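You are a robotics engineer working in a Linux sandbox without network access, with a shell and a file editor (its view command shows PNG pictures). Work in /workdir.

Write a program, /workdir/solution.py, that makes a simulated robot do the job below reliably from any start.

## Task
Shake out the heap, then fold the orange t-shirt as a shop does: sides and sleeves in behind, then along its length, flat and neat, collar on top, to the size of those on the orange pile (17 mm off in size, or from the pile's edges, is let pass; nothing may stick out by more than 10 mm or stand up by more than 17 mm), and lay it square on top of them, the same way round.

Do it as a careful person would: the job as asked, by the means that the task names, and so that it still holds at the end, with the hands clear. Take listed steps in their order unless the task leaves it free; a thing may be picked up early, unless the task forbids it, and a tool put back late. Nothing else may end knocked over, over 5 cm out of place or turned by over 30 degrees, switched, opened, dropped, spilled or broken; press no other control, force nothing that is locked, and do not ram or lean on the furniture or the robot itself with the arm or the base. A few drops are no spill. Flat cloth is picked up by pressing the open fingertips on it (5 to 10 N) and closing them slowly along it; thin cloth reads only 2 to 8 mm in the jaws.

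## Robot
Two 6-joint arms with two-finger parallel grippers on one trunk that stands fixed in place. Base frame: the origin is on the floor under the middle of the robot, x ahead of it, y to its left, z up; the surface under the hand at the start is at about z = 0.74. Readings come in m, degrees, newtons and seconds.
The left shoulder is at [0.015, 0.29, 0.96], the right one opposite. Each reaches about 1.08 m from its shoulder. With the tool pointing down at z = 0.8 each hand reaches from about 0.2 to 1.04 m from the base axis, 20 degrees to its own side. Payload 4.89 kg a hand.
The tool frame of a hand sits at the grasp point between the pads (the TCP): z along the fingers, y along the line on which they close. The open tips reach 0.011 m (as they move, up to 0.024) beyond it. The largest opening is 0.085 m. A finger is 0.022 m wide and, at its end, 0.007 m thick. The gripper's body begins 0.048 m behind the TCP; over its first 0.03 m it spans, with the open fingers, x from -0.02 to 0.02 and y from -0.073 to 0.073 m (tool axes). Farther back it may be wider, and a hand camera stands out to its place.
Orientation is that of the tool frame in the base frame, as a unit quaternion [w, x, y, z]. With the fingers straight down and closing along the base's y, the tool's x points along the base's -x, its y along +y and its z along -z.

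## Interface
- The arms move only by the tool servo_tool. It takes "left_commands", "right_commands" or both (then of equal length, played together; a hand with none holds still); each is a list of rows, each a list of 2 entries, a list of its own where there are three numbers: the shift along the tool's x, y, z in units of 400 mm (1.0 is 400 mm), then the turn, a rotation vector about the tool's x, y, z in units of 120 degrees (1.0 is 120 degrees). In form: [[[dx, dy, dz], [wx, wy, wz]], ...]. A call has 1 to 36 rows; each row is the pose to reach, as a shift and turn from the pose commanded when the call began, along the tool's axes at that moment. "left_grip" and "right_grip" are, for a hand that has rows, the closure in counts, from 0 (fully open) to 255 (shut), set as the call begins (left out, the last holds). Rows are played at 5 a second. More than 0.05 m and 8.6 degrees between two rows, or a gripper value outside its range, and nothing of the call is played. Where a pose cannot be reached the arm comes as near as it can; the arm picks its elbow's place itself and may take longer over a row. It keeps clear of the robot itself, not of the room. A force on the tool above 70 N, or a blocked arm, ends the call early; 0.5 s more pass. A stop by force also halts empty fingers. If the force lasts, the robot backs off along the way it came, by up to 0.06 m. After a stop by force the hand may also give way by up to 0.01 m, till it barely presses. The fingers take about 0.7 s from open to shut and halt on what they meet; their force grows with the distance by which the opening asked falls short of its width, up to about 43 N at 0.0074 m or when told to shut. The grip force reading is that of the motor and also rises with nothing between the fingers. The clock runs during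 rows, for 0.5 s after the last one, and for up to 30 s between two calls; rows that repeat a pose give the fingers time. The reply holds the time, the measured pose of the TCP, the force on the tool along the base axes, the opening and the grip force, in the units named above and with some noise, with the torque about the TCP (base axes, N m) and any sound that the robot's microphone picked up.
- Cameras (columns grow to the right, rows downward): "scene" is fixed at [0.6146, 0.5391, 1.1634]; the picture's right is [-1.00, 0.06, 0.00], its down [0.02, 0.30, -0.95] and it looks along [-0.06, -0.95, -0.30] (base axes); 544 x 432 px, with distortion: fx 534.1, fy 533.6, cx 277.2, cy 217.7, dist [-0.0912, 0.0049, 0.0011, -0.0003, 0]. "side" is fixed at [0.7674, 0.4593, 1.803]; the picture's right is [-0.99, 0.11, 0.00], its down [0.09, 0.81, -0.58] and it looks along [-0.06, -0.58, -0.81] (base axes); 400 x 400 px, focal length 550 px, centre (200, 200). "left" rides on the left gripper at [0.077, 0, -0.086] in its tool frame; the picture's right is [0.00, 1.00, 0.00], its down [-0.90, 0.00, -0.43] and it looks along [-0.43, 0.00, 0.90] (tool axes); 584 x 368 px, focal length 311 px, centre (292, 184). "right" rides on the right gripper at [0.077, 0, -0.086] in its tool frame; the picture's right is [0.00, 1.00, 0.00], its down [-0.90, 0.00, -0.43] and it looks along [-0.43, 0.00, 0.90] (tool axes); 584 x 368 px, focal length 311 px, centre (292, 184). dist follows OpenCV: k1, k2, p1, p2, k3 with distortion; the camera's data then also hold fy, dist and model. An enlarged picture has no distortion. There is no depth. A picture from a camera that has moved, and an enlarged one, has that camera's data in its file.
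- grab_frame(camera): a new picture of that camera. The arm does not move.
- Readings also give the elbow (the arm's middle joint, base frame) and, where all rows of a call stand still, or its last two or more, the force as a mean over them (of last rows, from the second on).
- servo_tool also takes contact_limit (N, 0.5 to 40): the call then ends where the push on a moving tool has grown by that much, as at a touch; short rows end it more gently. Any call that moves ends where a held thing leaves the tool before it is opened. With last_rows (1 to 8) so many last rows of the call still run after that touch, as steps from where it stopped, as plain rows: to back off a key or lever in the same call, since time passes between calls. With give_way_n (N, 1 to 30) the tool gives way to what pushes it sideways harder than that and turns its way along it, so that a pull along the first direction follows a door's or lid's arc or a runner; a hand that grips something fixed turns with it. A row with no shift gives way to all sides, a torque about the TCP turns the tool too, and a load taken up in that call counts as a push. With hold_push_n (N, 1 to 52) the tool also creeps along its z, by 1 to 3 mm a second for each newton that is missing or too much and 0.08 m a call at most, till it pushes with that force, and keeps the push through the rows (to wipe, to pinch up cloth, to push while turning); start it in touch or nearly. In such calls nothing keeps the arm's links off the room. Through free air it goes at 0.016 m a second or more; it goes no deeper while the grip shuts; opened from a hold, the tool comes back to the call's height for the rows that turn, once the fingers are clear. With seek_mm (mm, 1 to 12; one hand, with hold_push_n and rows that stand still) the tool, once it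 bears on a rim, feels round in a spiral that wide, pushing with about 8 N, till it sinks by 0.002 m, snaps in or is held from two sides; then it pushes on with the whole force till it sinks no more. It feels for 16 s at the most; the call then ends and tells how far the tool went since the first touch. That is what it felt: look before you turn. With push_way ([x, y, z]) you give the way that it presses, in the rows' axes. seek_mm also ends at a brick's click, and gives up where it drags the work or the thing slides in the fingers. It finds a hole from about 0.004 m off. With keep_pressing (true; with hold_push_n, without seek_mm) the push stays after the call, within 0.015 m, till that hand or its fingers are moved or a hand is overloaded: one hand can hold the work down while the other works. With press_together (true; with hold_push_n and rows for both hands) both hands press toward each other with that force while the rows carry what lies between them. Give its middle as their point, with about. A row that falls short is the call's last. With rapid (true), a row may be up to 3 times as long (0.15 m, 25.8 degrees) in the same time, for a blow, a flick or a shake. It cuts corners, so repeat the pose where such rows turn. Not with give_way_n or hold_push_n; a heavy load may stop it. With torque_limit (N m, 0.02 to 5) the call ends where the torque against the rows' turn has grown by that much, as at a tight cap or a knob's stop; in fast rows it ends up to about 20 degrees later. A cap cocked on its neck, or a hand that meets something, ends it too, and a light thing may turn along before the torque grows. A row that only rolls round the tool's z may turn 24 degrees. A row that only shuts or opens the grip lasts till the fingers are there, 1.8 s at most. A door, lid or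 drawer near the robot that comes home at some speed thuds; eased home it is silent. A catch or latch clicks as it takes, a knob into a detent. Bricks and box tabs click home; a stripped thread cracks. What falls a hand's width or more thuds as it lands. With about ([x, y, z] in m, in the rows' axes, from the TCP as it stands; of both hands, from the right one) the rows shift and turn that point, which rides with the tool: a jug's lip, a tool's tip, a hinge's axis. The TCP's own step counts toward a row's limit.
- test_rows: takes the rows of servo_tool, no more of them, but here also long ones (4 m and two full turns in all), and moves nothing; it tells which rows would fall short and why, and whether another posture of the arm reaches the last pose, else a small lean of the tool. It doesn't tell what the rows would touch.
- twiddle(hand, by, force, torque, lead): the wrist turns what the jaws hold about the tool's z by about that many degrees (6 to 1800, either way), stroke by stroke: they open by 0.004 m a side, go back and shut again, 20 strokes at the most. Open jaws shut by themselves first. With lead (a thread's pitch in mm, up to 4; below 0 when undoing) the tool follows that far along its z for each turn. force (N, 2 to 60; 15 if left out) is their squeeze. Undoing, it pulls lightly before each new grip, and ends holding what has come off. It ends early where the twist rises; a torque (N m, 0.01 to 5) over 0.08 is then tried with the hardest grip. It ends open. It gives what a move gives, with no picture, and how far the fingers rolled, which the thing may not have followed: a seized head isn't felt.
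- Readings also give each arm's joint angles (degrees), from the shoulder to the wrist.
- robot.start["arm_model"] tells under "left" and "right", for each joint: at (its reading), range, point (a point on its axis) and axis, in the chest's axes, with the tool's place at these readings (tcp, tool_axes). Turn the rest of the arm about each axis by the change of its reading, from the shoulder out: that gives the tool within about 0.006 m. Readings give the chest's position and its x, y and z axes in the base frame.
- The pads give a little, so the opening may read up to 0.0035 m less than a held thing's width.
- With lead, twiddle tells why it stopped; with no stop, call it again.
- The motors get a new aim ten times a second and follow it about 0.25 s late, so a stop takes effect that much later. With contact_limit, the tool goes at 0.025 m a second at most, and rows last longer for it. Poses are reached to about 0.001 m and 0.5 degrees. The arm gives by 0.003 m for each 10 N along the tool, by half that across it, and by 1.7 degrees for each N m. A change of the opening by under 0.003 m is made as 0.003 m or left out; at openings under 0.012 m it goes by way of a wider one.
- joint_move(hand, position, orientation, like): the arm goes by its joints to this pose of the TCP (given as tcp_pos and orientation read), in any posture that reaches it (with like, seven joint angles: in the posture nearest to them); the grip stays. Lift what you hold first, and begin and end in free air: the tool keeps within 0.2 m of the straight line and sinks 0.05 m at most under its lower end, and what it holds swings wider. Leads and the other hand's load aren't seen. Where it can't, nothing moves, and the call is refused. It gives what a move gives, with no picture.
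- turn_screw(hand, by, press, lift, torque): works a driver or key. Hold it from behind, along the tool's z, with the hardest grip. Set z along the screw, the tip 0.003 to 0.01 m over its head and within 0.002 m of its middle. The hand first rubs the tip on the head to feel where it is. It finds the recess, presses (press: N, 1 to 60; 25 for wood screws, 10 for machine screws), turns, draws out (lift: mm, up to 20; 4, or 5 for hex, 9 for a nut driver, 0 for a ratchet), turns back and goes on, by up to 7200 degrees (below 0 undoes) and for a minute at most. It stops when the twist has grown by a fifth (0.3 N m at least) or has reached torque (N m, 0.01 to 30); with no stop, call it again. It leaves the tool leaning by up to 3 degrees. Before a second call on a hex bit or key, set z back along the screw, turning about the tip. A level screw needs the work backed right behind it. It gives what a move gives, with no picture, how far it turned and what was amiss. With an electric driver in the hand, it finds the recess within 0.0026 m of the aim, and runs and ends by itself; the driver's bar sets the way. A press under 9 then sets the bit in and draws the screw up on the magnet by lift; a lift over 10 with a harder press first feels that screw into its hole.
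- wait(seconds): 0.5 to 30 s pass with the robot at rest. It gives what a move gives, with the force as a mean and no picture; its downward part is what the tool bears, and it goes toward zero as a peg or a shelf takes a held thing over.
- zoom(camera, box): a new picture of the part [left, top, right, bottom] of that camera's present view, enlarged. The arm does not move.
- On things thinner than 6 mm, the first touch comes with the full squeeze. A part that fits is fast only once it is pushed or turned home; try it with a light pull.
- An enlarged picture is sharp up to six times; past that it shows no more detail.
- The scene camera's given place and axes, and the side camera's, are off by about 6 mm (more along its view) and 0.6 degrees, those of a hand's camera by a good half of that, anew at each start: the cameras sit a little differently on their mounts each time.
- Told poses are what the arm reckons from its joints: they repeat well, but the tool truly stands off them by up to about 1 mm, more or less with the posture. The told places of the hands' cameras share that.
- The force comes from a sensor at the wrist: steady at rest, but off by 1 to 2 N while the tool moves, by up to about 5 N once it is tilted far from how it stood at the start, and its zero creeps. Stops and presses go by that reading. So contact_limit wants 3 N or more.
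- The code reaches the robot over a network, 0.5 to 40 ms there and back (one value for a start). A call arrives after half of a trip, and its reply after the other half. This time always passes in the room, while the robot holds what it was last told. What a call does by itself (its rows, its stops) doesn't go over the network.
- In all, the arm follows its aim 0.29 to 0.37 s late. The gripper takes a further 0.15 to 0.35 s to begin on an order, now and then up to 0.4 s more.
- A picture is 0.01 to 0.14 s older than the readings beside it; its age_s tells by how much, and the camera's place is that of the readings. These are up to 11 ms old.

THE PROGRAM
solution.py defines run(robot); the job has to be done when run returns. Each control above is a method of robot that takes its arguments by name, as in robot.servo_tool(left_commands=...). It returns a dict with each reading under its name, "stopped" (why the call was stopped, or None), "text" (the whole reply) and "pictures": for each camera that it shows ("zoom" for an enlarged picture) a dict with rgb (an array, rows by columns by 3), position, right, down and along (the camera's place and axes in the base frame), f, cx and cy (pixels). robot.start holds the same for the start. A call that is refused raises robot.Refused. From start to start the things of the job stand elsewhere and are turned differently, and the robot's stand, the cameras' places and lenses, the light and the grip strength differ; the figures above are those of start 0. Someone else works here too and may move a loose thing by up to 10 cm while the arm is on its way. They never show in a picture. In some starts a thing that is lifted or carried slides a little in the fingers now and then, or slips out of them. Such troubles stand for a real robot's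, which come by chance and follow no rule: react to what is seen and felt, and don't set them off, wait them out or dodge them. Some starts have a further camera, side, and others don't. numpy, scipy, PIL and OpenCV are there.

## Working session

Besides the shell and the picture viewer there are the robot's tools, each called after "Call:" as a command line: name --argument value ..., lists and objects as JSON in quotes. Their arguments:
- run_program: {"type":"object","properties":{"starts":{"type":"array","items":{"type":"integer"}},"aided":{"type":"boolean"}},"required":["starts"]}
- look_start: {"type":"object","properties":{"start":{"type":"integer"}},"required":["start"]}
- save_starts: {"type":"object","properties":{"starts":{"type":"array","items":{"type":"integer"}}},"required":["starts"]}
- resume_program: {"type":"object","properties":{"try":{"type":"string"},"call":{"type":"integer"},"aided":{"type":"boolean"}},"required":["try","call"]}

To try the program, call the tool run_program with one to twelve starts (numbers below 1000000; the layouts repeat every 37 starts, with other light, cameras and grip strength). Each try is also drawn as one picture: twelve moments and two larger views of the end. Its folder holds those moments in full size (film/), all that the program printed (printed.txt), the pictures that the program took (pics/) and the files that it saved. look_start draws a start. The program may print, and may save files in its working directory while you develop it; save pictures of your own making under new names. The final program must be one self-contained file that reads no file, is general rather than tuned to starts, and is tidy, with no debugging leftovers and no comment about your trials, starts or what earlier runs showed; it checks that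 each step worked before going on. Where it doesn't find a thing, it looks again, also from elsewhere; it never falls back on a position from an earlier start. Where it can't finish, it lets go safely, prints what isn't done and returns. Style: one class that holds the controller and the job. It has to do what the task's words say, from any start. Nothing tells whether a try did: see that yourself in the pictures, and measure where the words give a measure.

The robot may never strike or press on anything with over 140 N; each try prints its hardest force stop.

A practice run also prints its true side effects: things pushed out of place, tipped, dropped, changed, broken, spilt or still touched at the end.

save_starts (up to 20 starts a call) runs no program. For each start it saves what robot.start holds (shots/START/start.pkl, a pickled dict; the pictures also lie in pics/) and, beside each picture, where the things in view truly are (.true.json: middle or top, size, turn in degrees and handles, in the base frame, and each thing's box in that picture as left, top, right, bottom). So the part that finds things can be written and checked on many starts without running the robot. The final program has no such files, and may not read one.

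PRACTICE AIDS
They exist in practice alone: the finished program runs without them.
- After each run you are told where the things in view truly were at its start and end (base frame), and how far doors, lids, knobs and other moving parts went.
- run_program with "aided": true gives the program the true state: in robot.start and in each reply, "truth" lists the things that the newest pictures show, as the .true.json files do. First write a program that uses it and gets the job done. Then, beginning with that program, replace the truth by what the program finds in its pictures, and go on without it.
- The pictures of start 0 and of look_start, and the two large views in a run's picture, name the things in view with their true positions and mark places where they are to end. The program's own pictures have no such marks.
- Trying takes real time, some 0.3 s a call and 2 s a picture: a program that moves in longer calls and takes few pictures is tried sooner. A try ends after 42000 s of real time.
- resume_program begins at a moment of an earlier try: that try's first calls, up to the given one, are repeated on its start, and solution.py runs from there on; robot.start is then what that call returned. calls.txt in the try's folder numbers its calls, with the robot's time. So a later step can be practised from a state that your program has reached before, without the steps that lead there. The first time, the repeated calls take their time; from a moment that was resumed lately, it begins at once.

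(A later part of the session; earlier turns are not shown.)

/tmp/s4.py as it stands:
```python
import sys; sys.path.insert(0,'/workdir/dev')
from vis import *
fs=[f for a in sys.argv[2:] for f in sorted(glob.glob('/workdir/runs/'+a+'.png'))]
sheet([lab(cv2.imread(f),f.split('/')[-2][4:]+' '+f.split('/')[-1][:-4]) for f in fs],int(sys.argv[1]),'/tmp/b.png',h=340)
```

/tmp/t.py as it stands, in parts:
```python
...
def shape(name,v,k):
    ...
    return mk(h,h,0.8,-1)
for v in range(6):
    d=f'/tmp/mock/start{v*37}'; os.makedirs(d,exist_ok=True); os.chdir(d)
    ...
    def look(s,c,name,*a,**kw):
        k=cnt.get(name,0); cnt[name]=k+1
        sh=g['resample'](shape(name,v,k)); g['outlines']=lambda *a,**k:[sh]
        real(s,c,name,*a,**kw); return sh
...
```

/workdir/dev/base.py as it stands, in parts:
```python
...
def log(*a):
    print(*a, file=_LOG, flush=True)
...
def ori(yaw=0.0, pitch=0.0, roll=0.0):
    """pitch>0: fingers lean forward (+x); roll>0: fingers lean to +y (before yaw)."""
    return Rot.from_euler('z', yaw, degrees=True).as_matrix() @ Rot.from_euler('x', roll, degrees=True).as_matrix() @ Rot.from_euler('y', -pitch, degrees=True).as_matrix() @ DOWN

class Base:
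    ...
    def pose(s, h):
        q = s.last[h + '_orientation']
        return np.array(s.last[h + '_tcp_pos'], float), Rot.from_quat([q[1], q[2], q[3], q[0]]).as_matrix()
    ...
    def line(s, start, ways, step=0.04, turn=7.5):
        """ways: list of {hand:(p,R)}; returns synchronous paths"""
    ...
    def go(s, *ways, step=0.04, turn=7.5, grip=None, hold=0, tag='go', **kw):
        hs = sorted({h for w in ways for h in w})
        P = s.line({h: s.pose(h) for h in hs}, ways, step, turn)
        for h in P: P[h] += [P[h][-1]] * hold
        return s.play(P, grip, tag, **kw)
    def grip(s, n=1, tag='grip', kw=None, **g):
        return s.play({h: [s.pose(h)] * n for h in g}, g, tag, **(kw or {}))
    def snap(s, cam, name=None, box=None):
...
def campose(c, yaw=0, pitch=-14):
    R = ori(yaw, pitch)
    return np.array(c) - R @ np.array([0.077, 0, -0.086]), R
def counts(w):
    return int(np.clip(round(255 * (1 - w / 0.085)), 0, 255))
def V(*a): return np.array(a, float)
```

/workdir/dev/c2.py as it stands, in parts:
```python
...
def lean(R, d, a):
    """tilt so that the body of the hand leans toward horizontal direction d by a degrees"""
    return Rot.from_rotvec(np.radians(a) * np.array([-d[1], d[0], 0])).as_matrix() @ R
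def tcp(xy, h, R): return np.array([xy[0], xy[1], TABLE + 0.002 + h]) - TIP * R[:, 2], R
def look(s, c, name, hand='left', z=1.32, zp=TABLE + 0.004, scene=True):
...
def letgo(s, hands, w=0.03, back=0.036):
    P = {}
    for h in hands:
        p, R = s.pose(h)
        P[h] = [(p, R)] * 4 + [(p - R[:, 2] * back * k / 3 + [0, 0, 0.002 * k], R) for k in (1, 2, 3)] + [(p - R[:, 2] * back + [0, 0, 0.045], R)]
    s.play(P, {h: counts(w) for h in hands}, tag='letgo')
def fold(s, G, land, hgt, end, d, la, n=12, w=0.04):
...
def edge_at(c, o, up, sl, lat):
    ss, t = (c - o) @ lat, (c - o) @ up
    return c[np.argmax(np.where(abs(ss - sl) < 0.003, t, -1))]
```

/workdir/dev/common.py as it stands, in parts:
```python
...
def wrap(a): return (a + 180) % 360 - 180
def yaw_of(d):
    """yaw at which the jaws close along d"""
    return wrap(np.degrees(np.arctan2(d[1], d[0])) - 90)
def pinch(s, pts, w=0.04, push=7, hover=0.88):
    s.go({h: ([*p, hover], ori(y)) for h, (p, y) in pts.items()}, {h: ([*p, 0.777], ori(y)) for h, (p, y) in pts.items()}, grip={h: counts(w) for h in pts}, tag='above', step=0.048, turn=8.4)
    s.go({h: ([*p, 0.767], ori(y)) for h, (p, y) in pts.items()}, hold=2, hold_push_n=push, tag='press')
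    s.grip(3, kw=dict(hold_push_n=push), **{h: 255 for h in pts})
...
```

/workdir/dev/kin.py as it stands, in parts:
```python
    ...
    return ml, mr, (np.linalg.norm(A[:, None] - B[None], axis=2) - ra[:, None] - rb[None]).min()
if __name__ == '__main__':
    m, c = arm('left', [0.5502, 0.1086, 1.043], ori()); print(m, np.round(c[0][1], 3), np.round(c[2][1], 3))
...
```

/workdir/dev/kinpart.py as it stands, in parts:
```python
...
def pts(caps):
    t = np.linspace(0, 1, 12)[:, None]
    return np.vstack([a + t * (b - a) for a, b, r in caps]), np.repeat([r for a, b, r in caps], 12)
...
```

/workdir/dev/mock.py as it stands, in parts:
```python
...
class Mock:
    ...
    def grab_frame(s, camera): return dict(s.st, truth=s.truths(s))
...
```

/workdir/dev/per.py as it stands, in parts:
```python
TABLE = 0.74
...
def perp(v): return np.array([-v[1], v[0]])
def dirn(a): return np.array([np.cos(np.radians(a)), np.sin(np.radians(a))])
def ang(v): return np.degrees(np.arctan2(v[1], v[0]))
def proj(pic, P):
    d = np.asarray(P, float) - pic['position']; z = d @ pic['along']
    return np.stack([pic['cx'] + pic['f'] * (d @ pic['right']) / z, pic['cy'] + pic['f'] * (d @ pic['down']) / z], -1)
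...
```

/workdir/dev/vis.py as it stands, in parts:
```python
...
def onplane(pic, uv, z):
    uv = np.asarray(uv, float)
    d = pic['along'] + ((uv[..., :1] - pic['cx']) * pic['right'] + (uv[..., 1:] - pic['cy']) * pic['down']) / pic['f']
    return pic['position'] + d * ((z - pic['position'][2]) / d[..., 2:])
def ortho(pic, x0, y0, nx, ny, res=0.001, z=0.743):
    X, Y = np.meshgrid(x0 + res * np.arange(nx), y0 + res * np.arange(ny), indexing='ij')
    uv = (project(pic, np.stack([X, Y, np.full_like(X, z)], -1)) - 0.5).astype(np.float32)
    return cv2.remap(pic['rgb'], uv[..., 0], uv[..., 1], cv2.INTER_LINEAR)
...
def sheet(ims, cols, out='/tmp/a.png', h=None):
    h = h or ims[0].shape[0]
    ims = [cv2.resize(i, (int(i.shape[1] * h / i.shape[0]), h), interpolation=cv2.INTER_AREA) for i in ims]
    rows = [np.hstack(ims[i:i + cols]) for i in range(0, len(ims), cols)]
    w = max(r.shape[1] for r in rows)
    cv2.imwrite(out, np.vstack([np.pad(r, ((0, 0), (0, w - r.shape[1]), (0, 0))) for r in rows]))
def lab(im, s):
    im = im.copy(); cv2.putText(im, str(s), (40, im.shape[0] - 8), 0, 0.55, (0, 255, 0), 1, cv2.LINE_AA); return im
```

View /tmp/a.png

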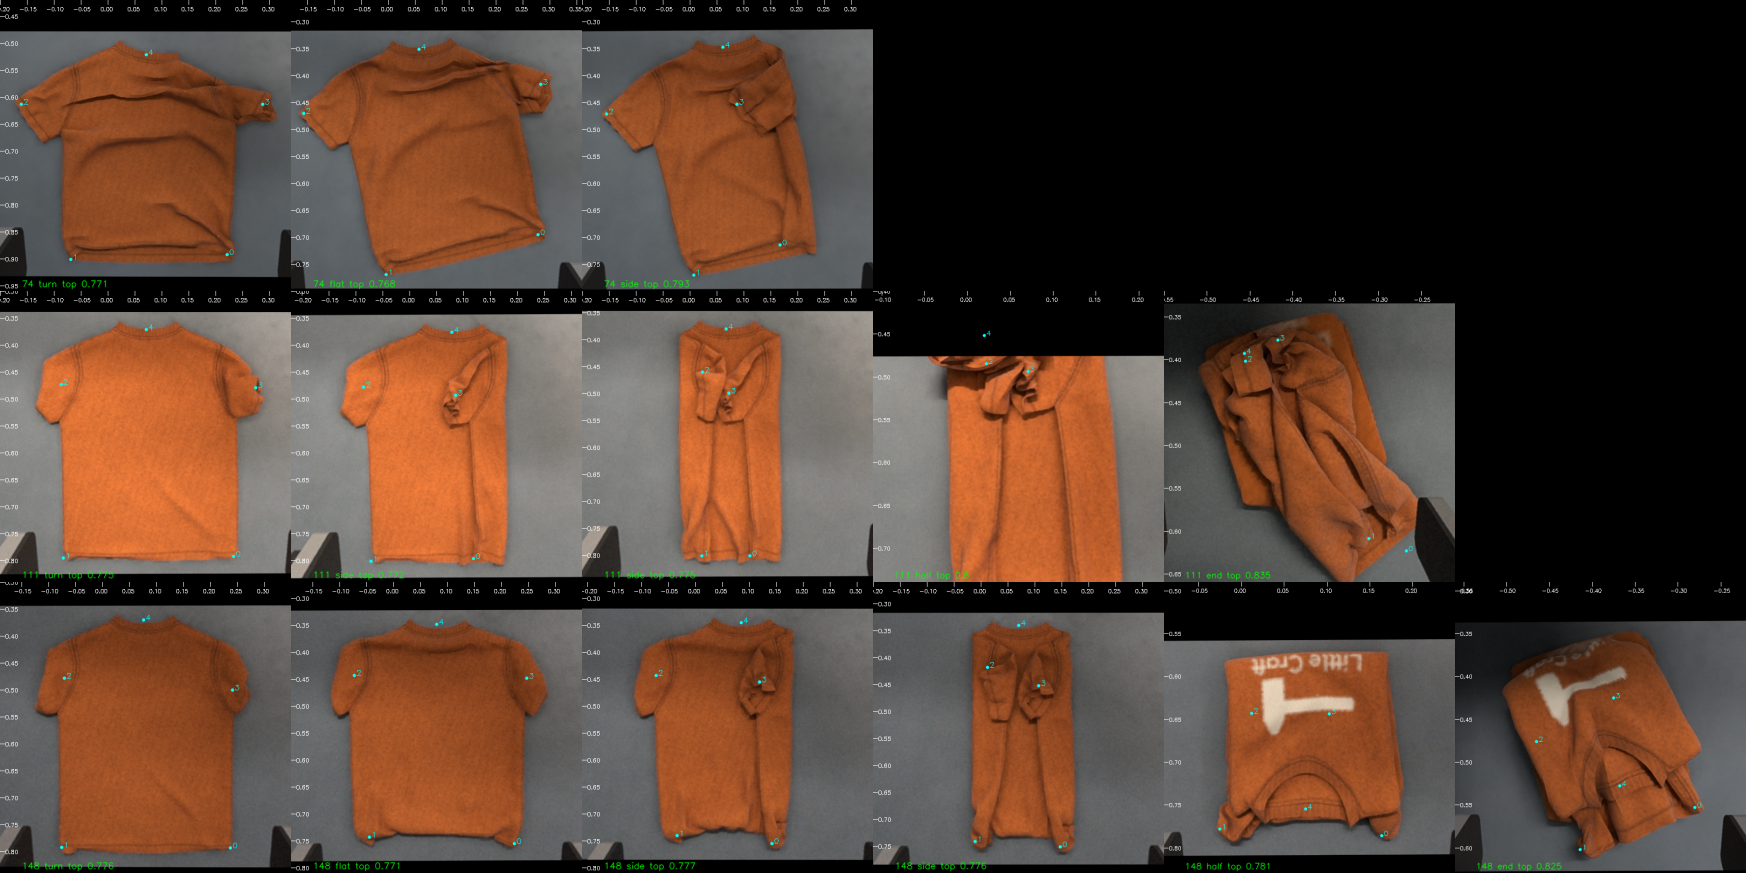

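View /tmp/b.png

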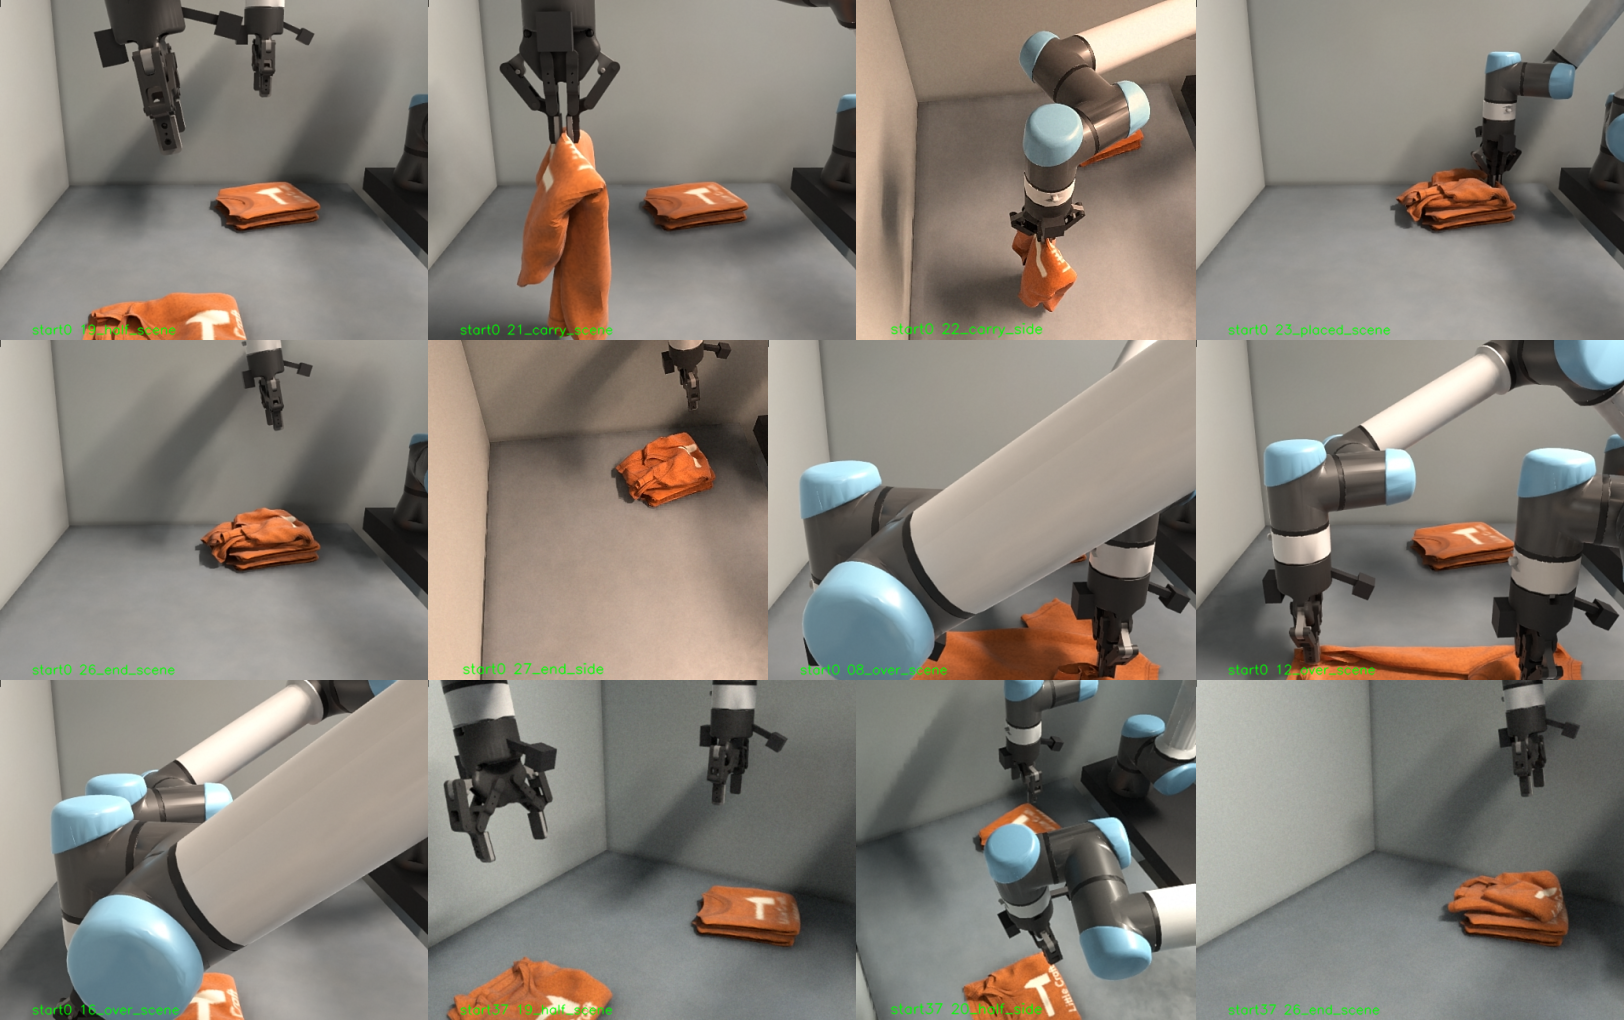

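```bash
cd /workdir; cat > /tmp/l.py <<'E'
import json, numpy as np
rows=[]
for s in range(37):
    T={}
    for cam in ('scene','side','left','right'):
        try:
            for t in json.load(open(f'/workdir/shots/{s}/pics/000_{cam}.true.json'))['things']:
                T[(t['name'],round(t['centre'][2],2))]=t
        except FileNotFoundError: pass
    p=max((t for k,t in T.items() if k[0].startswith('folded')),key=lambda t:t['centre'][2]); h=[t for k,t in T.items() if k[0]=='orange t-shirt'][0]
    c=np.array(p['centre'][:2]); a=np.radians(p['yaw']+90); u=np.array([np.cos(a),np.sin(a)]); l=np.array([-u[1],u[0]])
    B=np.array([0.06,0.42]); d=lambda q:np.linalg.norm(q-B)
    rows.append((d(c+0.11*u+0.07*l),d(c-0.1*u+0.07*l),s,c,p['yaw']+90,h['centre'][:2],d(np.array(h['own_corners'][3][:2]))))
for r in sorted(rows,key=lambda r:r[0]): print('L%2d far-left %.2f near-left %.2f pile %s dir %4.0f heap %s cuffA %.2f'%(r[2],r[0],r[1],r[3].round(2),r[4],np.round(r[5],2),r[6]))
E
python /tmp/l.py
```

```text
L 2 far-left 0.74 near-left 0.69 pile [ 0.44 -0.26] dir   17 heap [ 0.76 -0.21] cuffA 0.85
L18 far-left 0.75 near-left 0.67 pile [ 0.41 -0.26] dir    5 heap [ 0.73 -0.12] cuffA 0.77
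L35 far-left 0.78 near-left 0.67 pile [ 0.36 -0.3 ] dir   -6 heap [ 0.77 -0.14] cuffA 0.81
L 3 far-left 0.78 near-left 0.68 pile [ 0.41 -0.28] dir   -1 heap [ 0.73 -0.13] cuffA 0.77
L24 far-left 0.80 near-left 0.74 pile [ 0.36 -0.35] dir    5 heap [ 0.72 -0.18] cuffA 0.80
L22 far-left 0.83 near-left 0.80 pile [ 0.38 -0.4 ] dir   13 heap [ 0.75 -0.1 ] cuffA 0.77
L30 far-left 0.85 near-left 0.87 pile [ 0.5  -0.39] dir   34 heap [ 0.75 -0.12] cuffA 0.79
L29 far-left 0.86 near-left 0.87 pile [ 0.47 -0.42] dir   30 heap [ 0.7 -0.1] cuffA 0.73
L25 far-left 0.86 near-left 0.82 pile [ 0.5  -0.37] dir   18 heap [ 0.81 -0.19] cuffA 0.88
L27 far-left 0.87 near-left 0.76 pile [ 0.45 -0.36] dir   -1 heap [ 0.8  -0.17] cuffA 0.86
L 0 far-left 0.87 near-left 0.83 pile [ 0.47 -0.39] dir   16 heap [ 0.71 -0.1 ] cuffA 0.74
L 1 far-left 0.87 near-left 0.77 pile [ 0.43 -0.37] dir   -1 heap [ 0.78 -0.26] cuffA 0.90
L31 far-left 0.88 near-left 0.70 pile [ 0.42 -0.32] dir  -31 heap [ 0.66 -0.11] cuffA 0.72
L20 far-left 0.89 near-left 0.89 pile [ 0.49 -0.43] dir   28 heap [ 0.79 -0.31] cuffA 0.94
L19 far-left 0.89 near-left 0.89 pile [ 0.55 -0.4 ] dir   30 heap [ 0.78 -0.19] cuffA 0.86
L28 far-left 0.90 near-left 0.80 pile [ 0.46 -0.39] dir   -1 heap [ 0.75 -0.22] cuffA 0.86
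L11 far-left 0.90 near-left 0.83 pile [ 0.49 -0.4 ] dir   10 heap [ 0.76 -0.12] cuffA 0.79
L23 far-left 0.90 near-left 0.80 pile [ 0.46 -0.4 ] dir    0 heap [ 0.81 -0.32] cuffA 0.96
L21 far-left 0.92 near-left 0.75 pile [ 0.43 -0.37] dir  -25 heap [ 0.8  -0.29] cuffA 0.93
L10 far-left 0.93 near-left 0.89 pile [ 0.6  -0.39] dir   25 heap [ 0.82 -0.18] cuffA 0.88
L 5 far-left 0.93 near-left 0.81 pile [ 0.42 -0.43] dir   -9 heap [ 0.66 -0.12] cuffA 0.72
L15 far-left 0.93 near-left 0.83 pile [ 0.51 -0.4 ] dir    1 heap [ 0.76 -0.2 ] cuffA 0.84
L 9 far-left 0.94 near-left 0.92 pile [ 0.52 -0.46] dir   23 heap [ 0.8  -0.26] cuffA 0.92
L17 far-left 0.94 near-left 0.79 pile [ 0.48 -0.38] dir  -17 heap [ 0.82 -0.32] cuffA 0.97
L34 far-left 0.95 near-left 0.91 pile [ 0.41 -0.51] dir   11 heap [ 0.81 -0.34] cuffA 0.97
L33 far-left 0.96 near-left 0.82 pile [ 0.47 -0.43] dir  -13 heap [ 0.82 -0.2 ] cuffA 0.91
L36 far-left 0.98 near-left 0.92 pile [ 0.54 -0.47] dir   13 heap [ 0.82 -0.27] cuffA 0.95
L 4 far-left 0.98 near-left 0.85 pile [ 0.52 -0.43] dir   -7 heap [ 0.73 -0.17] cuffA 0.80
L26 far-left 0.98 near-left 1.02 pile [ 0.47 -0.56] dir   33 heap [ 0.72 -0.42] cuffA 0.97
L14 far-left 0.98 near-left 0.85 pile [ 0.51 -0.44] dir   -9 heap [ 0.72 -0.15] cuffA 0.79
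L 6 far-left 0.99 near-left 0.79 pile [ 0.54 -0.36] dir  -32 heap [ 0.82 -0.13] cuffA 0.84
L16 far-left 1.00 near-left 0.94 pile [ 0.55 -0.48] dir   11 heap [ 0.73 -0.26] cuffA 0.86
L12 far-left 1.02 near-left 0.88 pile [ 0.44 -0.5 ] dir  -16 heap [ 0.79 -0.28] cuffA 0.92
L32 far-left 1.04 near-left 0.94 pile [ 0.54 -0.51] dir    2 heap [ 0.76 -0.15] cuffA 0.81
L 7 far-left 1.04 near-left 0.91 pile [ 0.43 -0.54] dir  -13 heap [ 0.72 -0.31] cuffA 0.89
L13 far-left 1.07 near-left 0.91 pile [ 0.66 -0.42] dir  -10 heap [ 0.85 -0.25] cuffA 0.95
L 8 far-left 1.12 near-left 1.10 pile [ 0.6  -0.62] dir   22 heap [ 0.82 -0.34] cuffA 0.98
```

```bash
cd /workdir; sed -n 38,56p runs/009_start185/calls.txt | cut -c1-140; cat >> dev/c2.py <<'E'
def stereo(s, c, name, hand='left', z0=0.76):
    for k, dy in enumerate((-0.07, 0, 0.07)):
        s.go({hand: campose([c[0] - 0.06, c[1] + dy, z0 + 0.33], 0, -15)}, grip={hand: 0}, step=0.048, turn=8.4, hold=1, tag='st')
        p = s.r.grab_frame(camera=hand)['pictures'][hand] if k == 0 else p0
        if k == 0: p0 = p
        pos, R = s.pose(hand); q = dict(p, position=pos + R @ [0.077, 0, -0.086])
        uv = proj(q, [[c[0] + a, c[1] + b, z0] for a in (-0.135, 0.135) for b in (-0.125, 0.125)])
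        s.snap(hand, name + 'S%d' % k, [int(max(0, uv[:, 0].min())), int(max(0, uv[:, 1].min())), int(min(584, uv[:, 0].max())), int(min(368, uv[:, 1].max()))])
def rect(c, toward):
    (cx, cy), (w, h), a = cv2.minAreaRect(c.astype(np.float32))
    u = max((dirn(a + 90 * k) for k in range(4)), key=lambda d: d @ toward)
    return V(cx, cy), u, np.ptp(c @ u), np.ptp(c @ perp(u))
E
cat > dev/e7.py <<'E'
def run(robot):
    s = Base(robot); Y = 0.08
    pc, pu = V(0.467, -0.394), dirn(16)
    c = look(s, (0.58, Y), 'side'); stereo(s, (0.46, Y), 'strip', z0=0.75)
    ctr, up, L, W = rect(c, V(-1, 0)); lat = perp(up); o = ctr - up * L / 2; log('strip', L, W)
    G = {h: edge_at(c, o, up, k * 0.074, lat) - 0.018 * up for h, k in (('left', -1), ('right', 1))}
    tf = L - 0.235
    land = {h: g + up * (2 * tf + 0.022 - 2 * (g - o) @ up) for h, g in G.items()}
    fold(s, G, land, {h: 0.08 for h in H}, {h: 0.015 for h in H}, -up, 15, n=18, w=0.046)
    c = look(s, (0.66, Y), 'half', z=1.15, zp=TABLE + 0.012)
    ctr, u, L, W = rect(c, V(1, 0)); log('bundle', ctr, u, L, W); stereo(s, ctr, 'half')
    for k in (-0.065, -0.022, 0.022, 0.065):
        g = ctr - u * (L / 2 - 0.012) + k * perp(u)
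        s.go({'left': ([*g, 0.82], ori(-90))}, {'left': ([*g, 0.778], None)}, grip={'left': counts(0.012)}, step=0.048, turn=8.4, tag='pat')
        s.go({'left': ([*g, 0.772], None)}, hold=3, hold_push_n=12, tag='pat')
        s.go({'left': ([*g, 0.82], None)}, tag='pat')
    c = look(s, (0.66, Y), 'half', z=1.15, zp=TABLE + 0.012); stereo(s, ctr, 'pat')
    ctr, u, L, W = rect(c, V(1, 0)); log('bundle', ctr, u, L, W); l = perp(u)
    G = {h: edge_at(c, ctr, -u, k * 0.072, l) + 0.008 * u for h, k in (('left', 1), ('right', -1))}
    y = {'left': wrap(yaw_of(u)), 'right': wrap(yaw_of(-u))}
    pinch(s, {h: (G[h], y[h]) for h in H}, w=0.05)
    half = np.linalg.norm(G['left'] - G['right']) / 2
    def W2(m, d, z): return {h: ([*m + k * half * perp(d), z], ori(y[h] + wrap(ang(d) - ang(u)))) for h, k in (('left', 1), ('right', -1))}
    m = (G['left'] + G['right']) / 2; e = pc - pu * (0.112 - 0.02)
    s.go(W2(m + 0.05 * u, u, 0.87), W2(m + 0.1 * u, u, 1.03), hold=2, tag='lift')
    s.snap('scene', 'carry'); s.snap('side', 'carry')
    s.go(W2(e + 0.22 * pu, pu, 1.04), hold=3, tag='carry')
    s.snap('scene', 'carry')
    s.go(W2(e + 0.22 * pu, pu, 0.99), W2(e + 0.13 * pu, pu, 0.95), W2(e + 0.02 * pu, pu, 0.835), W2(e, pu, 0.815), step=0.025, tag='place')
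    s.snap('scene', 'placed')
    letgo(s, H, w=0.04)
    c = look(s, pc, 'end', 'right', z=1.15, zp=0.79); s.snap('side', 'end'); stereo(s, pc, 'end', 'right', 0.8)
E
cat dev/base.py dev/kinpart.py dev/common.py dev/per.py dev/c2.py dev/e7.py > solution.py
sed -e 's/for v in range(6)/for v in [5]/' -e "s/k=cnt.get(name,0);/k=1;/" /tmp/t.py > /tmp/t7.py; python /tmp/t7.py
```

```text
38 70.8 s servo_tool
39 72.0 s servo_tool
40 73.8 s servo_tool
41 77.0 s servo_tool
42 77.0 s grab_frame
43 80.0 s servo_tool
44 82.8 s servo_tool
45 82.8 s grab_frame
46 83.0 s zoom
47 83.0 s grab_frame
48 85.2 s servo_tool
49 87.6 s servo_tool
50 88.8 s servo_tool
51 94.9 s servo_tool
52 99.3 s servo_tool
53 99.3 s grab_frame
54 102.1 s servo_tool
55 105.3 s servo_tool
56 105.3 s grab_frame
tight call 10 [0.064 0.015 0.053] [0.8  0.15 0.86] [0.79 0.01 0.86]
tight call 35 [-0.012  0.12   0.034] [ 0.57 -0.29  1.04] [ 0.61 -0.43  1.04]
tight call 36 [-0.005  0.287  0.002] [ 0.36 -0.35  0.81] [ 0.4  -0.49  0.82]
tight call 37 [0.08  0.535 0.002] [ 0.36 -0.35  0.9 ] [ 0.4  -0.49  0.9 ]
5 time 70.09999999999998
```

```bash
cd /workdir; cat >> dev/c2.py <<'E'
def pinch2(s, pts, w=0.04, push=7, h0=0.003):
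    """pts {hand: (xy, R)}"""
    s.go({h: tcp(p, 0.11, R) for h, (p, R) in pts.items()}, {h: tcp(p, h0 + 0.012, R) for h, (p, R) in pts.items()}, grip={h: counts(w) for h in pts}, tag='above', step=0.048, turn=8.4)
    s.go({h: tcp(p, h0, R) for h, (p, R) in pts.items()}, hold=2, hold_push_n=push, tag='press')
    s.grip(3, kw=dict(hold_push_n=push), **{h: 255 for h in pts})
E
python - <<'E'
s=open('/workdir/dev/e7.py').read()
i=s.index("    y = {'left': wrap(yaw_of(u))"); j=s.index("    s.snap('scene', 'placed')")
s=s[:i]+"""    def RR(h, d, a): return lean(ori(yaw_of(-d)), perp(d), a if h == 'left' else 0)
    pinch2(s, {h: (G[h], RR(h, u, 22)) for h in H}, w=0.05, h0=0.008)
    half = np.linalg.norm(G['left'] - G['right']) / 2
    def W2(m, d, z, a=28): return {h: tcp(m + k * half * perp(d), z, RR(h, d, a)) for h, k in (('left', 1), ('right', -1))}
    m = (G['left'] + G['right']) / 2; e = pc - pu * (0.112 - 0.02)
    s.go(W2(m + 0.05 * u, u, 0.1, 22), W2(m + 0.1 * u, u, 0.27), hold=2, tag='lift')
    s.snap('scene', 'carry'); s.snap('side', 'carry')
    s.go(W2(e + 0.22 * pu, pu, 0.28), hold=3, tag='carry')
    s.snap('scene', 'carry')
    s.go(W2(e + 0.22 * pu, pu, 0.23), W2(e + 0.13 * pu, pu, 0.19), W2(e + 0.02 * pu, pu, 0.07), W2(e, pu, 0.05), step=0.025, tag='place')
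"""+s[j:]
open('/workdir/dev/e7.py','w').write(s)
E
cat dev/base.py dev/kinpart.py dev/common.py dev/per.py dev/c2.py dev/e7.py > solution.py; python /tmp/t7.py
```

```text
tight call 10 [0.064 0.015 0.053] [0.8  0.15 0.86] [0.79 0.01 0.86]
5 time 69.69999999999999
```

Call:
resume_program --try "009_start185" --call 44 --aided true

```text
start 185: the program ran to its end; ended at 164 s after 75 calls; force stops 0; side effects: none; picture: runs/010_start185/film.png
truly, at the start (base frame, m): orange t-shirt middle [0.712, -0.095, 0.772], its own corners (two of the hem, then the upper outer ends) [[0.634, -0.112, 0.741], [0.704, -0.093, 0.741], [0.775, -0.185, 0.741], [0.646, -0.028, 0.741]], the middle of its top edge [0.798, -0.105, 0.745], 20% lying open; folded orange t-shirt middle [0.467, -0.394, 0.771], turned -74.0 degrees; folded orange t-shirt middle [0.476, -0.382, 0.75], turned -77.0 degrees
truly, at the end (base frame, m): orange t-shirt middle [0.496, -0.383, 0.789], its own corners (two of the hem, then the upper outer ends) [[0.596, -0.304, 0.758], [0.626, -0.441, 0.755], [0.513, -0.382, 0.789], [0.546, -0.361, 0.787]], the middle of its top edge [0.581, -0.359, 0.785], 31% lying open; folded orange t-shirt middle [0.467, -0.394, 0.771], turned -74.0 degrees; folded orange t-shirt middle [0.476, -0.382, 0.75], turned -77.0 degrees
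```

```bash
cd /workdir; grep -E "^\[(grip)\]|stop=[^N]|strip|bundle|snap.*(z_|carry_scene|placed)" runs/010_start185/log.txt | sed -E 's/real=[0-9]+ //; s/F\[[^]]*\]//g' | cut -c1-200
cat > dev/st.py <<'E'
import sys; sys.path.insert(0,'/workdir/dev')
from vis import *
from scipy.ndimage import gaussian_filter as gf, median_filter as mf
def height(prefix, c=None, half=0.15, res=0.001, zs=None):
    ds=[pickle.load(open(f,'rb')) for f in sorted(glob.glob(prefix+'S?_*.pkl'))]; pics=[d['pic'] for d in ds]
    T=[t for t in ds[1]['truth'] or [] if t['name']=='orange t-shirt']
    m=pics[1]; zc=m['position'][2]-0.33
    if c is None: c=onplane(m,[m['rgb'].shape[1]/2,m['rgb'].shape[0]/2],zc)[:2]
    zs=np.arange(0.732,0.85,0.001) if zs is None else zs
    n=int(2*half/res); cost=[]; col=[]
    for z in zs:
        O=[ortho(p,c[0]-half,c[1]-half,n,n,res,z).astype(np.float32) for p in pics]
        G=[np.log(o.sum(2)+10) for o in O]; G=[gf(g,0.7)-gf(g,3) for g in G]; G=[g/np.sqrt(gf(g*g,3)+1e-5) for g in G]
        cost.append(gf(G[0]*G[1]+G[2]*G[1]+G[0]*G[2],3.0)/3); col.append(O[1].astype(np.uint8))
    cost=np.array(cost); k=mf(cost.argmax(0),5); Z=zs[k]; im=np.take_along_axis(np.array(col),k[None,:,:,None],0)[0]
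    f=im.astype(float); m=((f[...,0]-f[...,2])/(f.sum(2)+20)>0.22)|(f.sum(2)>1.35*np.median(f.sum(2)))
    return Z,m&(cost.max(0)>0.25),im,(T[0]['top_z'] if T else 0)
def draw(prefix,base,**kw):
    Z,m,im,tz=height(prefix,**kw); h=(Z-base)*1000
    v=cv2.applyColorMap(np.clip(h/50*255,0,255).astype(np.uint8),cv2.COLORMAP_TURBO); v[~m]=0
    for i in range(6): cv2.putText(v,str(i*10),(5+i*30,12),0,0.4,tuple(int(a) for a in cv2.applyColorMap(np.uint8([[i*51]]),cv2.COLORMAP_TURBO)[0,0]),1)
    hh=h[m&(h>2)]; print(prefix[-28:],'pcts 10/50/90/99',np.percentile(hh,[10,50,90,99]).round(0),'true top %.0f'%((tz-base)*1000))
    return im[:,:,::-1].copy(),v
if __name__=='__main__':
    A=[draw('/workdir/runs/'+a,0.782 if a.endswith('end') else 0.74) for a in sys.argv[1:]]
    sheet([a[0] for a in A]+[a[1] for a in A],len(A),h=min(420,1700//len(A)))
E
python dev/st.py '010_start185/*strip' '010_start185/*half' '010_start185/*pat' '010_start185/*end'; python /tmp/s4.py 4 '010_start185/*carry_s*' '010_start185/*placed*' '010_start185/*end_s*' '010_start185/*half_s*'
```

```text
snap 02_sidez_left [([[0.763, 0.108, 0.754], [0.759, -0.004, 0.76], [0.457, 0.102, 0.753], [0.461, 0.05, 0.756]], [0.357, 0.085, 0.742], 0.55, 0.776)]
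snap 04_stripS0_left [([[0.763, 0.108, 0.754], [0.759, -0.004, 0.76], [0.457, 0.102, 0.753], [0.461, 0.05, 0.756]], [0.357, 0.085, 0.742], 0.55, 0.776)]
snap 05_stripS1_left [([[0.763, 0.108, 0.754], [0.759, -0.004, 0.76], [0.457, 0.102, 0.753], [0.461, 0.05, 0.756]], [0.357, 0.085, 0.742], 0.55, 0.776)]
snap 06_stripS2_left [([[0.763, 0.108, 0.754], [0.759, -0.004, 0.76], [0.457, 0.102, 0.753], [0.461, 0.05, 0.756]], [0.357, 0.085, 0.742], 0.55, 0.776)]
strip 0.4419415584241081 0.1997313638874216
[grip] t=97.5 l [0.3735, 0.1506, 0.769] o0.0039  r [0.3722, 0.0088, 0.7682] o0.0039  stop=None
snap 09_halfz_left [([[0.806, 0.096, 0.747], [0.802, -0.019, 0.758], [0.68, 0.095, 0.749], [0.686, 0.033, 0.749]], [0.785, 0.066, 0.758], 0.31, 0.782)]
bundle [0.7092275  0.06030266] [ 0.99625362 -0.0864796 ] 0.22990565789837691 0.21195309514662214
snap 15_halfz_left [([[0.806, 0.096, 0.747], [0.802, -0.019, 0.758], [0.68, 0.095, 0.748], [0.686, 0.033, 0.749]], [0.785, 0.066, 0.758], 0.32, 0.781)]
bundle [0.7054919  0.06053842] [ 0.99765143 -0.06849543] 0.2346009799639005 0.2127599162762623
[grip] t=143.3 l [0.6084, 0.1467, 0.7748] o0.0039  r [0.5967, -0.0027, 0.772] o0.0039  stop=None
snap 20_carry_scene [([[0.717, 0.102, 0.785], [0.698, -0.017, 0.787], [0.696, 0.066, 0.899], [0.704, 0.066, 0.865]], [0.723, 0.06, 0.833], 0.11, 1.022)]
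snap 22_carry_scene [([[0.587, -0.314, 0.796], [0.614, -0.438, 0.8], [0.586, -0.36, 0.907], [0.592, -0.351, 0.876]], [0.614, -0.351, 0.845], 0.12, 1.036)]
[place] t=152.3 l [0.4284, -0.3203, 0.8927] o0.0036  r [0.47, -0.4669, 0.8957] o0.0031  stop=stopped in row 12 (right hand): the arm was blocked; the commanded pose is now the measured one
snap 23_placed_scene [([[0.595, -0.305, 0.756], [0.626, -0.441, 0.754], [0.513, -0.382, 0.791], [0.546, -0.361, 0.787]], [0.582, -0.359, 0.783], 0.25, 0.886)]
snap 25_endz_right [([[0.596, -0.304, 0.758], [0.626, -0.441, 0.755], [0.513, -0.382, 0.789], [0.546, -0.361, 0.787]], [0.581, -0.359, 0.785], 0.31, 0.817)]
[st] t=161.5 l [0.4492, 0.4196, 1.0494] o0.0851  r [0.4588, -0.4425, 1.0292] o0.0851  stop=stopped in row 3 (right hand): the arm was blocked (forearm on something outside); the commanded pose is now 
dir/runs/010_start185/*strip pcts 10/50/90/99 [ 13.  24.  62. 109.] true top 36
kdir/runs/010_start185/*half pcts 10/50/90/99 [ 22.  33.  45. 101.] true top 42
rkdir/runs/010_start185/*pat pcts 10/50/90/99 [21. 29. 40. 95.] true top 41
rkdir/runs/010_start185/*end pcts 10/50/90/99 [10. 19. 27. 53.] true top 35
```

View /tmp/a.png

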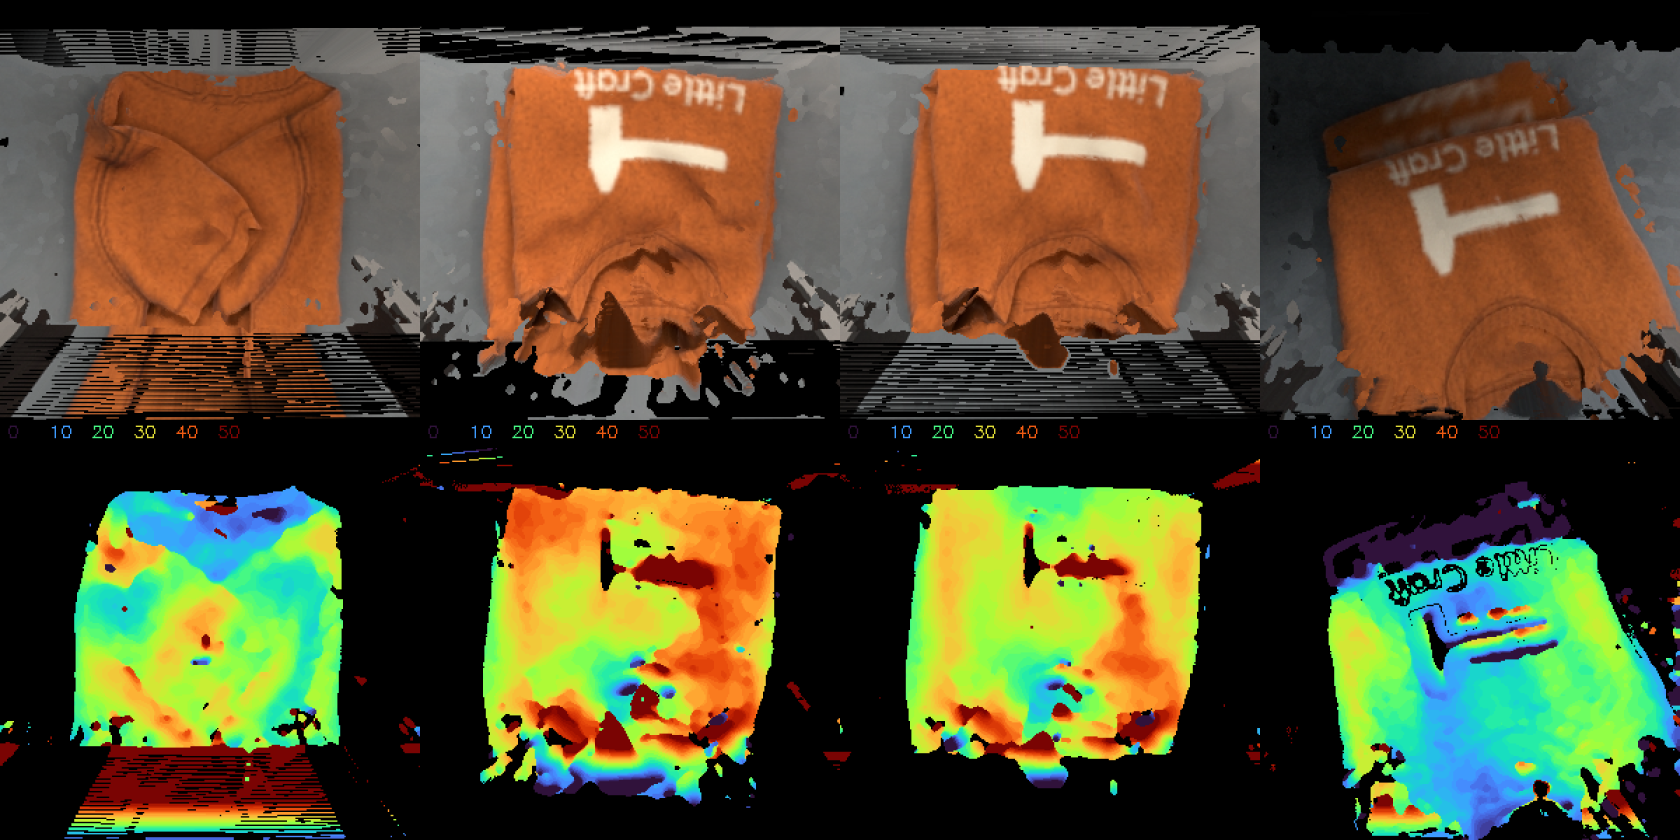

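View /tmp/b.png

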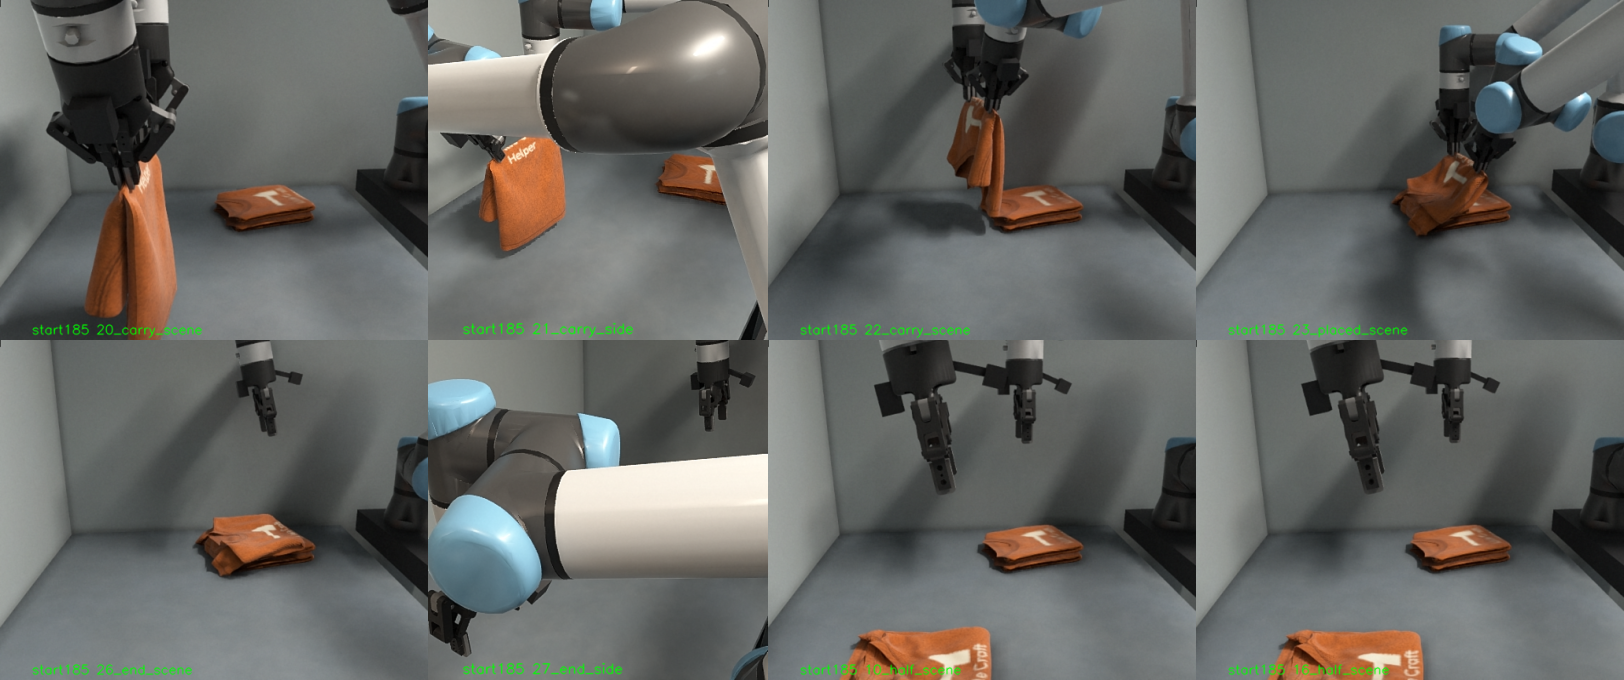

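```bash
cd /workdir; cat > /tmp/s5.py <<'E'
import sys; sys.path.insert(0,'/workdir/dev')
from vis import *
ims=[]
for f in ['004_start0/02_survey_right']+['005_start%d/01_survey_right'%s for s in (2,3,6,7,8,13,26)]:
    d=pickle.load(open('/workdir/runs/'+f+'.pkl','rb'))
    im=ortho(d['pic'],0.1,-1.0,440,560,0.0025,0.74)[:,:,::-1].copy()
    for k in range(-10,13):
        r,q=int((k/10-0.1)/0.0025),int((k/10+1)/0.0025)
        cv2.putText(im,'%.1f'%(k/10),(0,r+4),0,0.35,(0,255,255)); cv2.line(im,(q,0),(q,8),(0,255,255)); cv2.putText(im,'%.1f'%(k/10),(q-12,20),0,0.35,(0,255,255))
    ims.append(lab(im,f[4:11]))
sheet(ims,4,h=345)
E
python /tmp/s5.py
```

```text
(no output)
```

View /tmp/a.png

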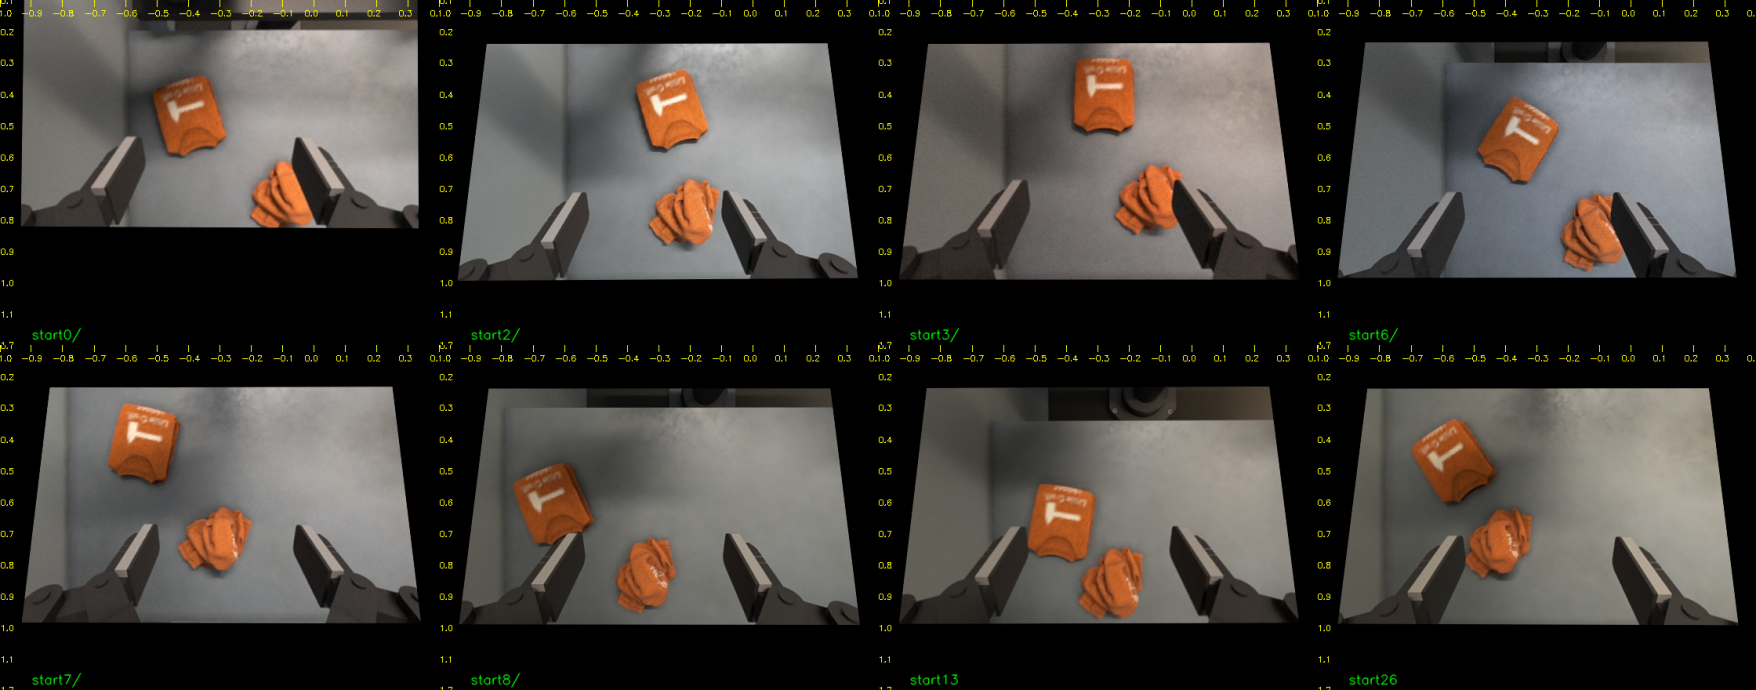

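```bash
cd /workdir; python - <<'E'
import pickle, numpy as np
A=[]
for s in range(37):
    d=pickle.load(open(f'shots/{s}/start.pkl','rb'))
    A.append(list(d['chest position'])+list(d['left_tcp_pos'])+list(d['right_tcp_pos'])+[d['pictures']['right']['f'],d['pictures']['left']['f']])
A=np.array(A); print(A.min(0).round(3)); print(A.max(0).round(3))
print([k for k in d]); print({k:(v if k!='rgb' else v.shape) for k,v in d['pictures']['right'].items()})
m=d['arm_model']['right']; print(m if len(str(m))<1500 else str(m)[:1500])
E
cat > /tmp/s6.py <<'E'
import sys; sys.path.insert(0,'/workdir/dev')
from vis import *
sheet([cv2.imread('/workdir/runs/005_start%d/02_survey_left.png'%s) for s in (7,8,26)]+[cv2.imread('/workdir/shots/%d/pics/000_side.png'%s) for s in (7,8,26)],3,h=300)
E
python /tmp/s6.py
```

```text
[-0.000e+00 -0.000e+00  9.600e-01  4.720e-01 -4.800e-02  1.011e+00
  3.780e-01 -5.650e-01  1.005e+00  3.107e+02  3.107e+02]
[ 0.000e+00  0.000e+00  9.600e-01  6.080e-01  1.580e-01  1.113e+00
  6.880e-01 -3.160e-01  1.113e+00  3.107e+02  3.107e+02]
['stopped', 'text', 'time_s', 'left_tcp_pos', 'left_orientation', 'left_ft_force', 'left_torque', 'left_opening', 'left_finger_force', 'left_joint angles', 'left_elbow', 'right_tcp_pos', 'right_orientation', 'right_ft_force', 'right_torque', 'right_opening', 'right_finger_force', 'right_joint angles', 'right_elbow', 'chest position', 'chest axes', 'pictures', 'arm_model']
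{'position': array([ 0.4565, -0.4461,  1.0977]), 'right': array([-4.e-04,  1.e+00,  4.e-04]), 'down': array([9.025e-01, 2.000e-04, 4.306e-01]), 'along': array([ 4.306e-01,  5.000e-04, -9.025e-01]), 'f': 310.7, 'cx': 292.0, 'cy': 184.0, 'age_s': 0.039, 'rgb': (368, 584, 3)}
{'at': [-19.47, -1.89, 0.0, 111.54, 109.61, 89.99, -19.47], 'range': [[-170.0, 170.0], [-95.0, 112.0], [0.0, 0.0], [2.0, 164.0], [-66.0, 273.0], [-170.0, 170.0], [-175.0, 175.0]], 'point': [[0.06, -0.42, 0.0], [0.106, -0.2899, 0.0], [0.106, -0.2899, 0.0], [0.0491, -0.4087, 0.4248], [0.3972, -0.5318, 0.293], [0.4395, -0.412, 0.293], [0.5338, -0.4453, 0.1929]], 'axis': [[0.0, 0.0, 1.0], [0.3333, 0.9428, 0.0], [0.0, 0.0, 0.0], [0.3333, 0.9428, 0.0], [-0.3333, -0.9428, 0.0], [-0.9428, 0.3333, 0.0006], [-0.0005, 0.0004, -1.0]], 'slides': [False, False, False, False, False, False, False], 'tcp': [0.5337, -0.4453, 0.0508], 'tool_axes': [[-1.0, -0.0001, 0.0005], [-0.0001, 1.0, 0.0004], [-0.0005, 0.0004, -1.0]]}
```

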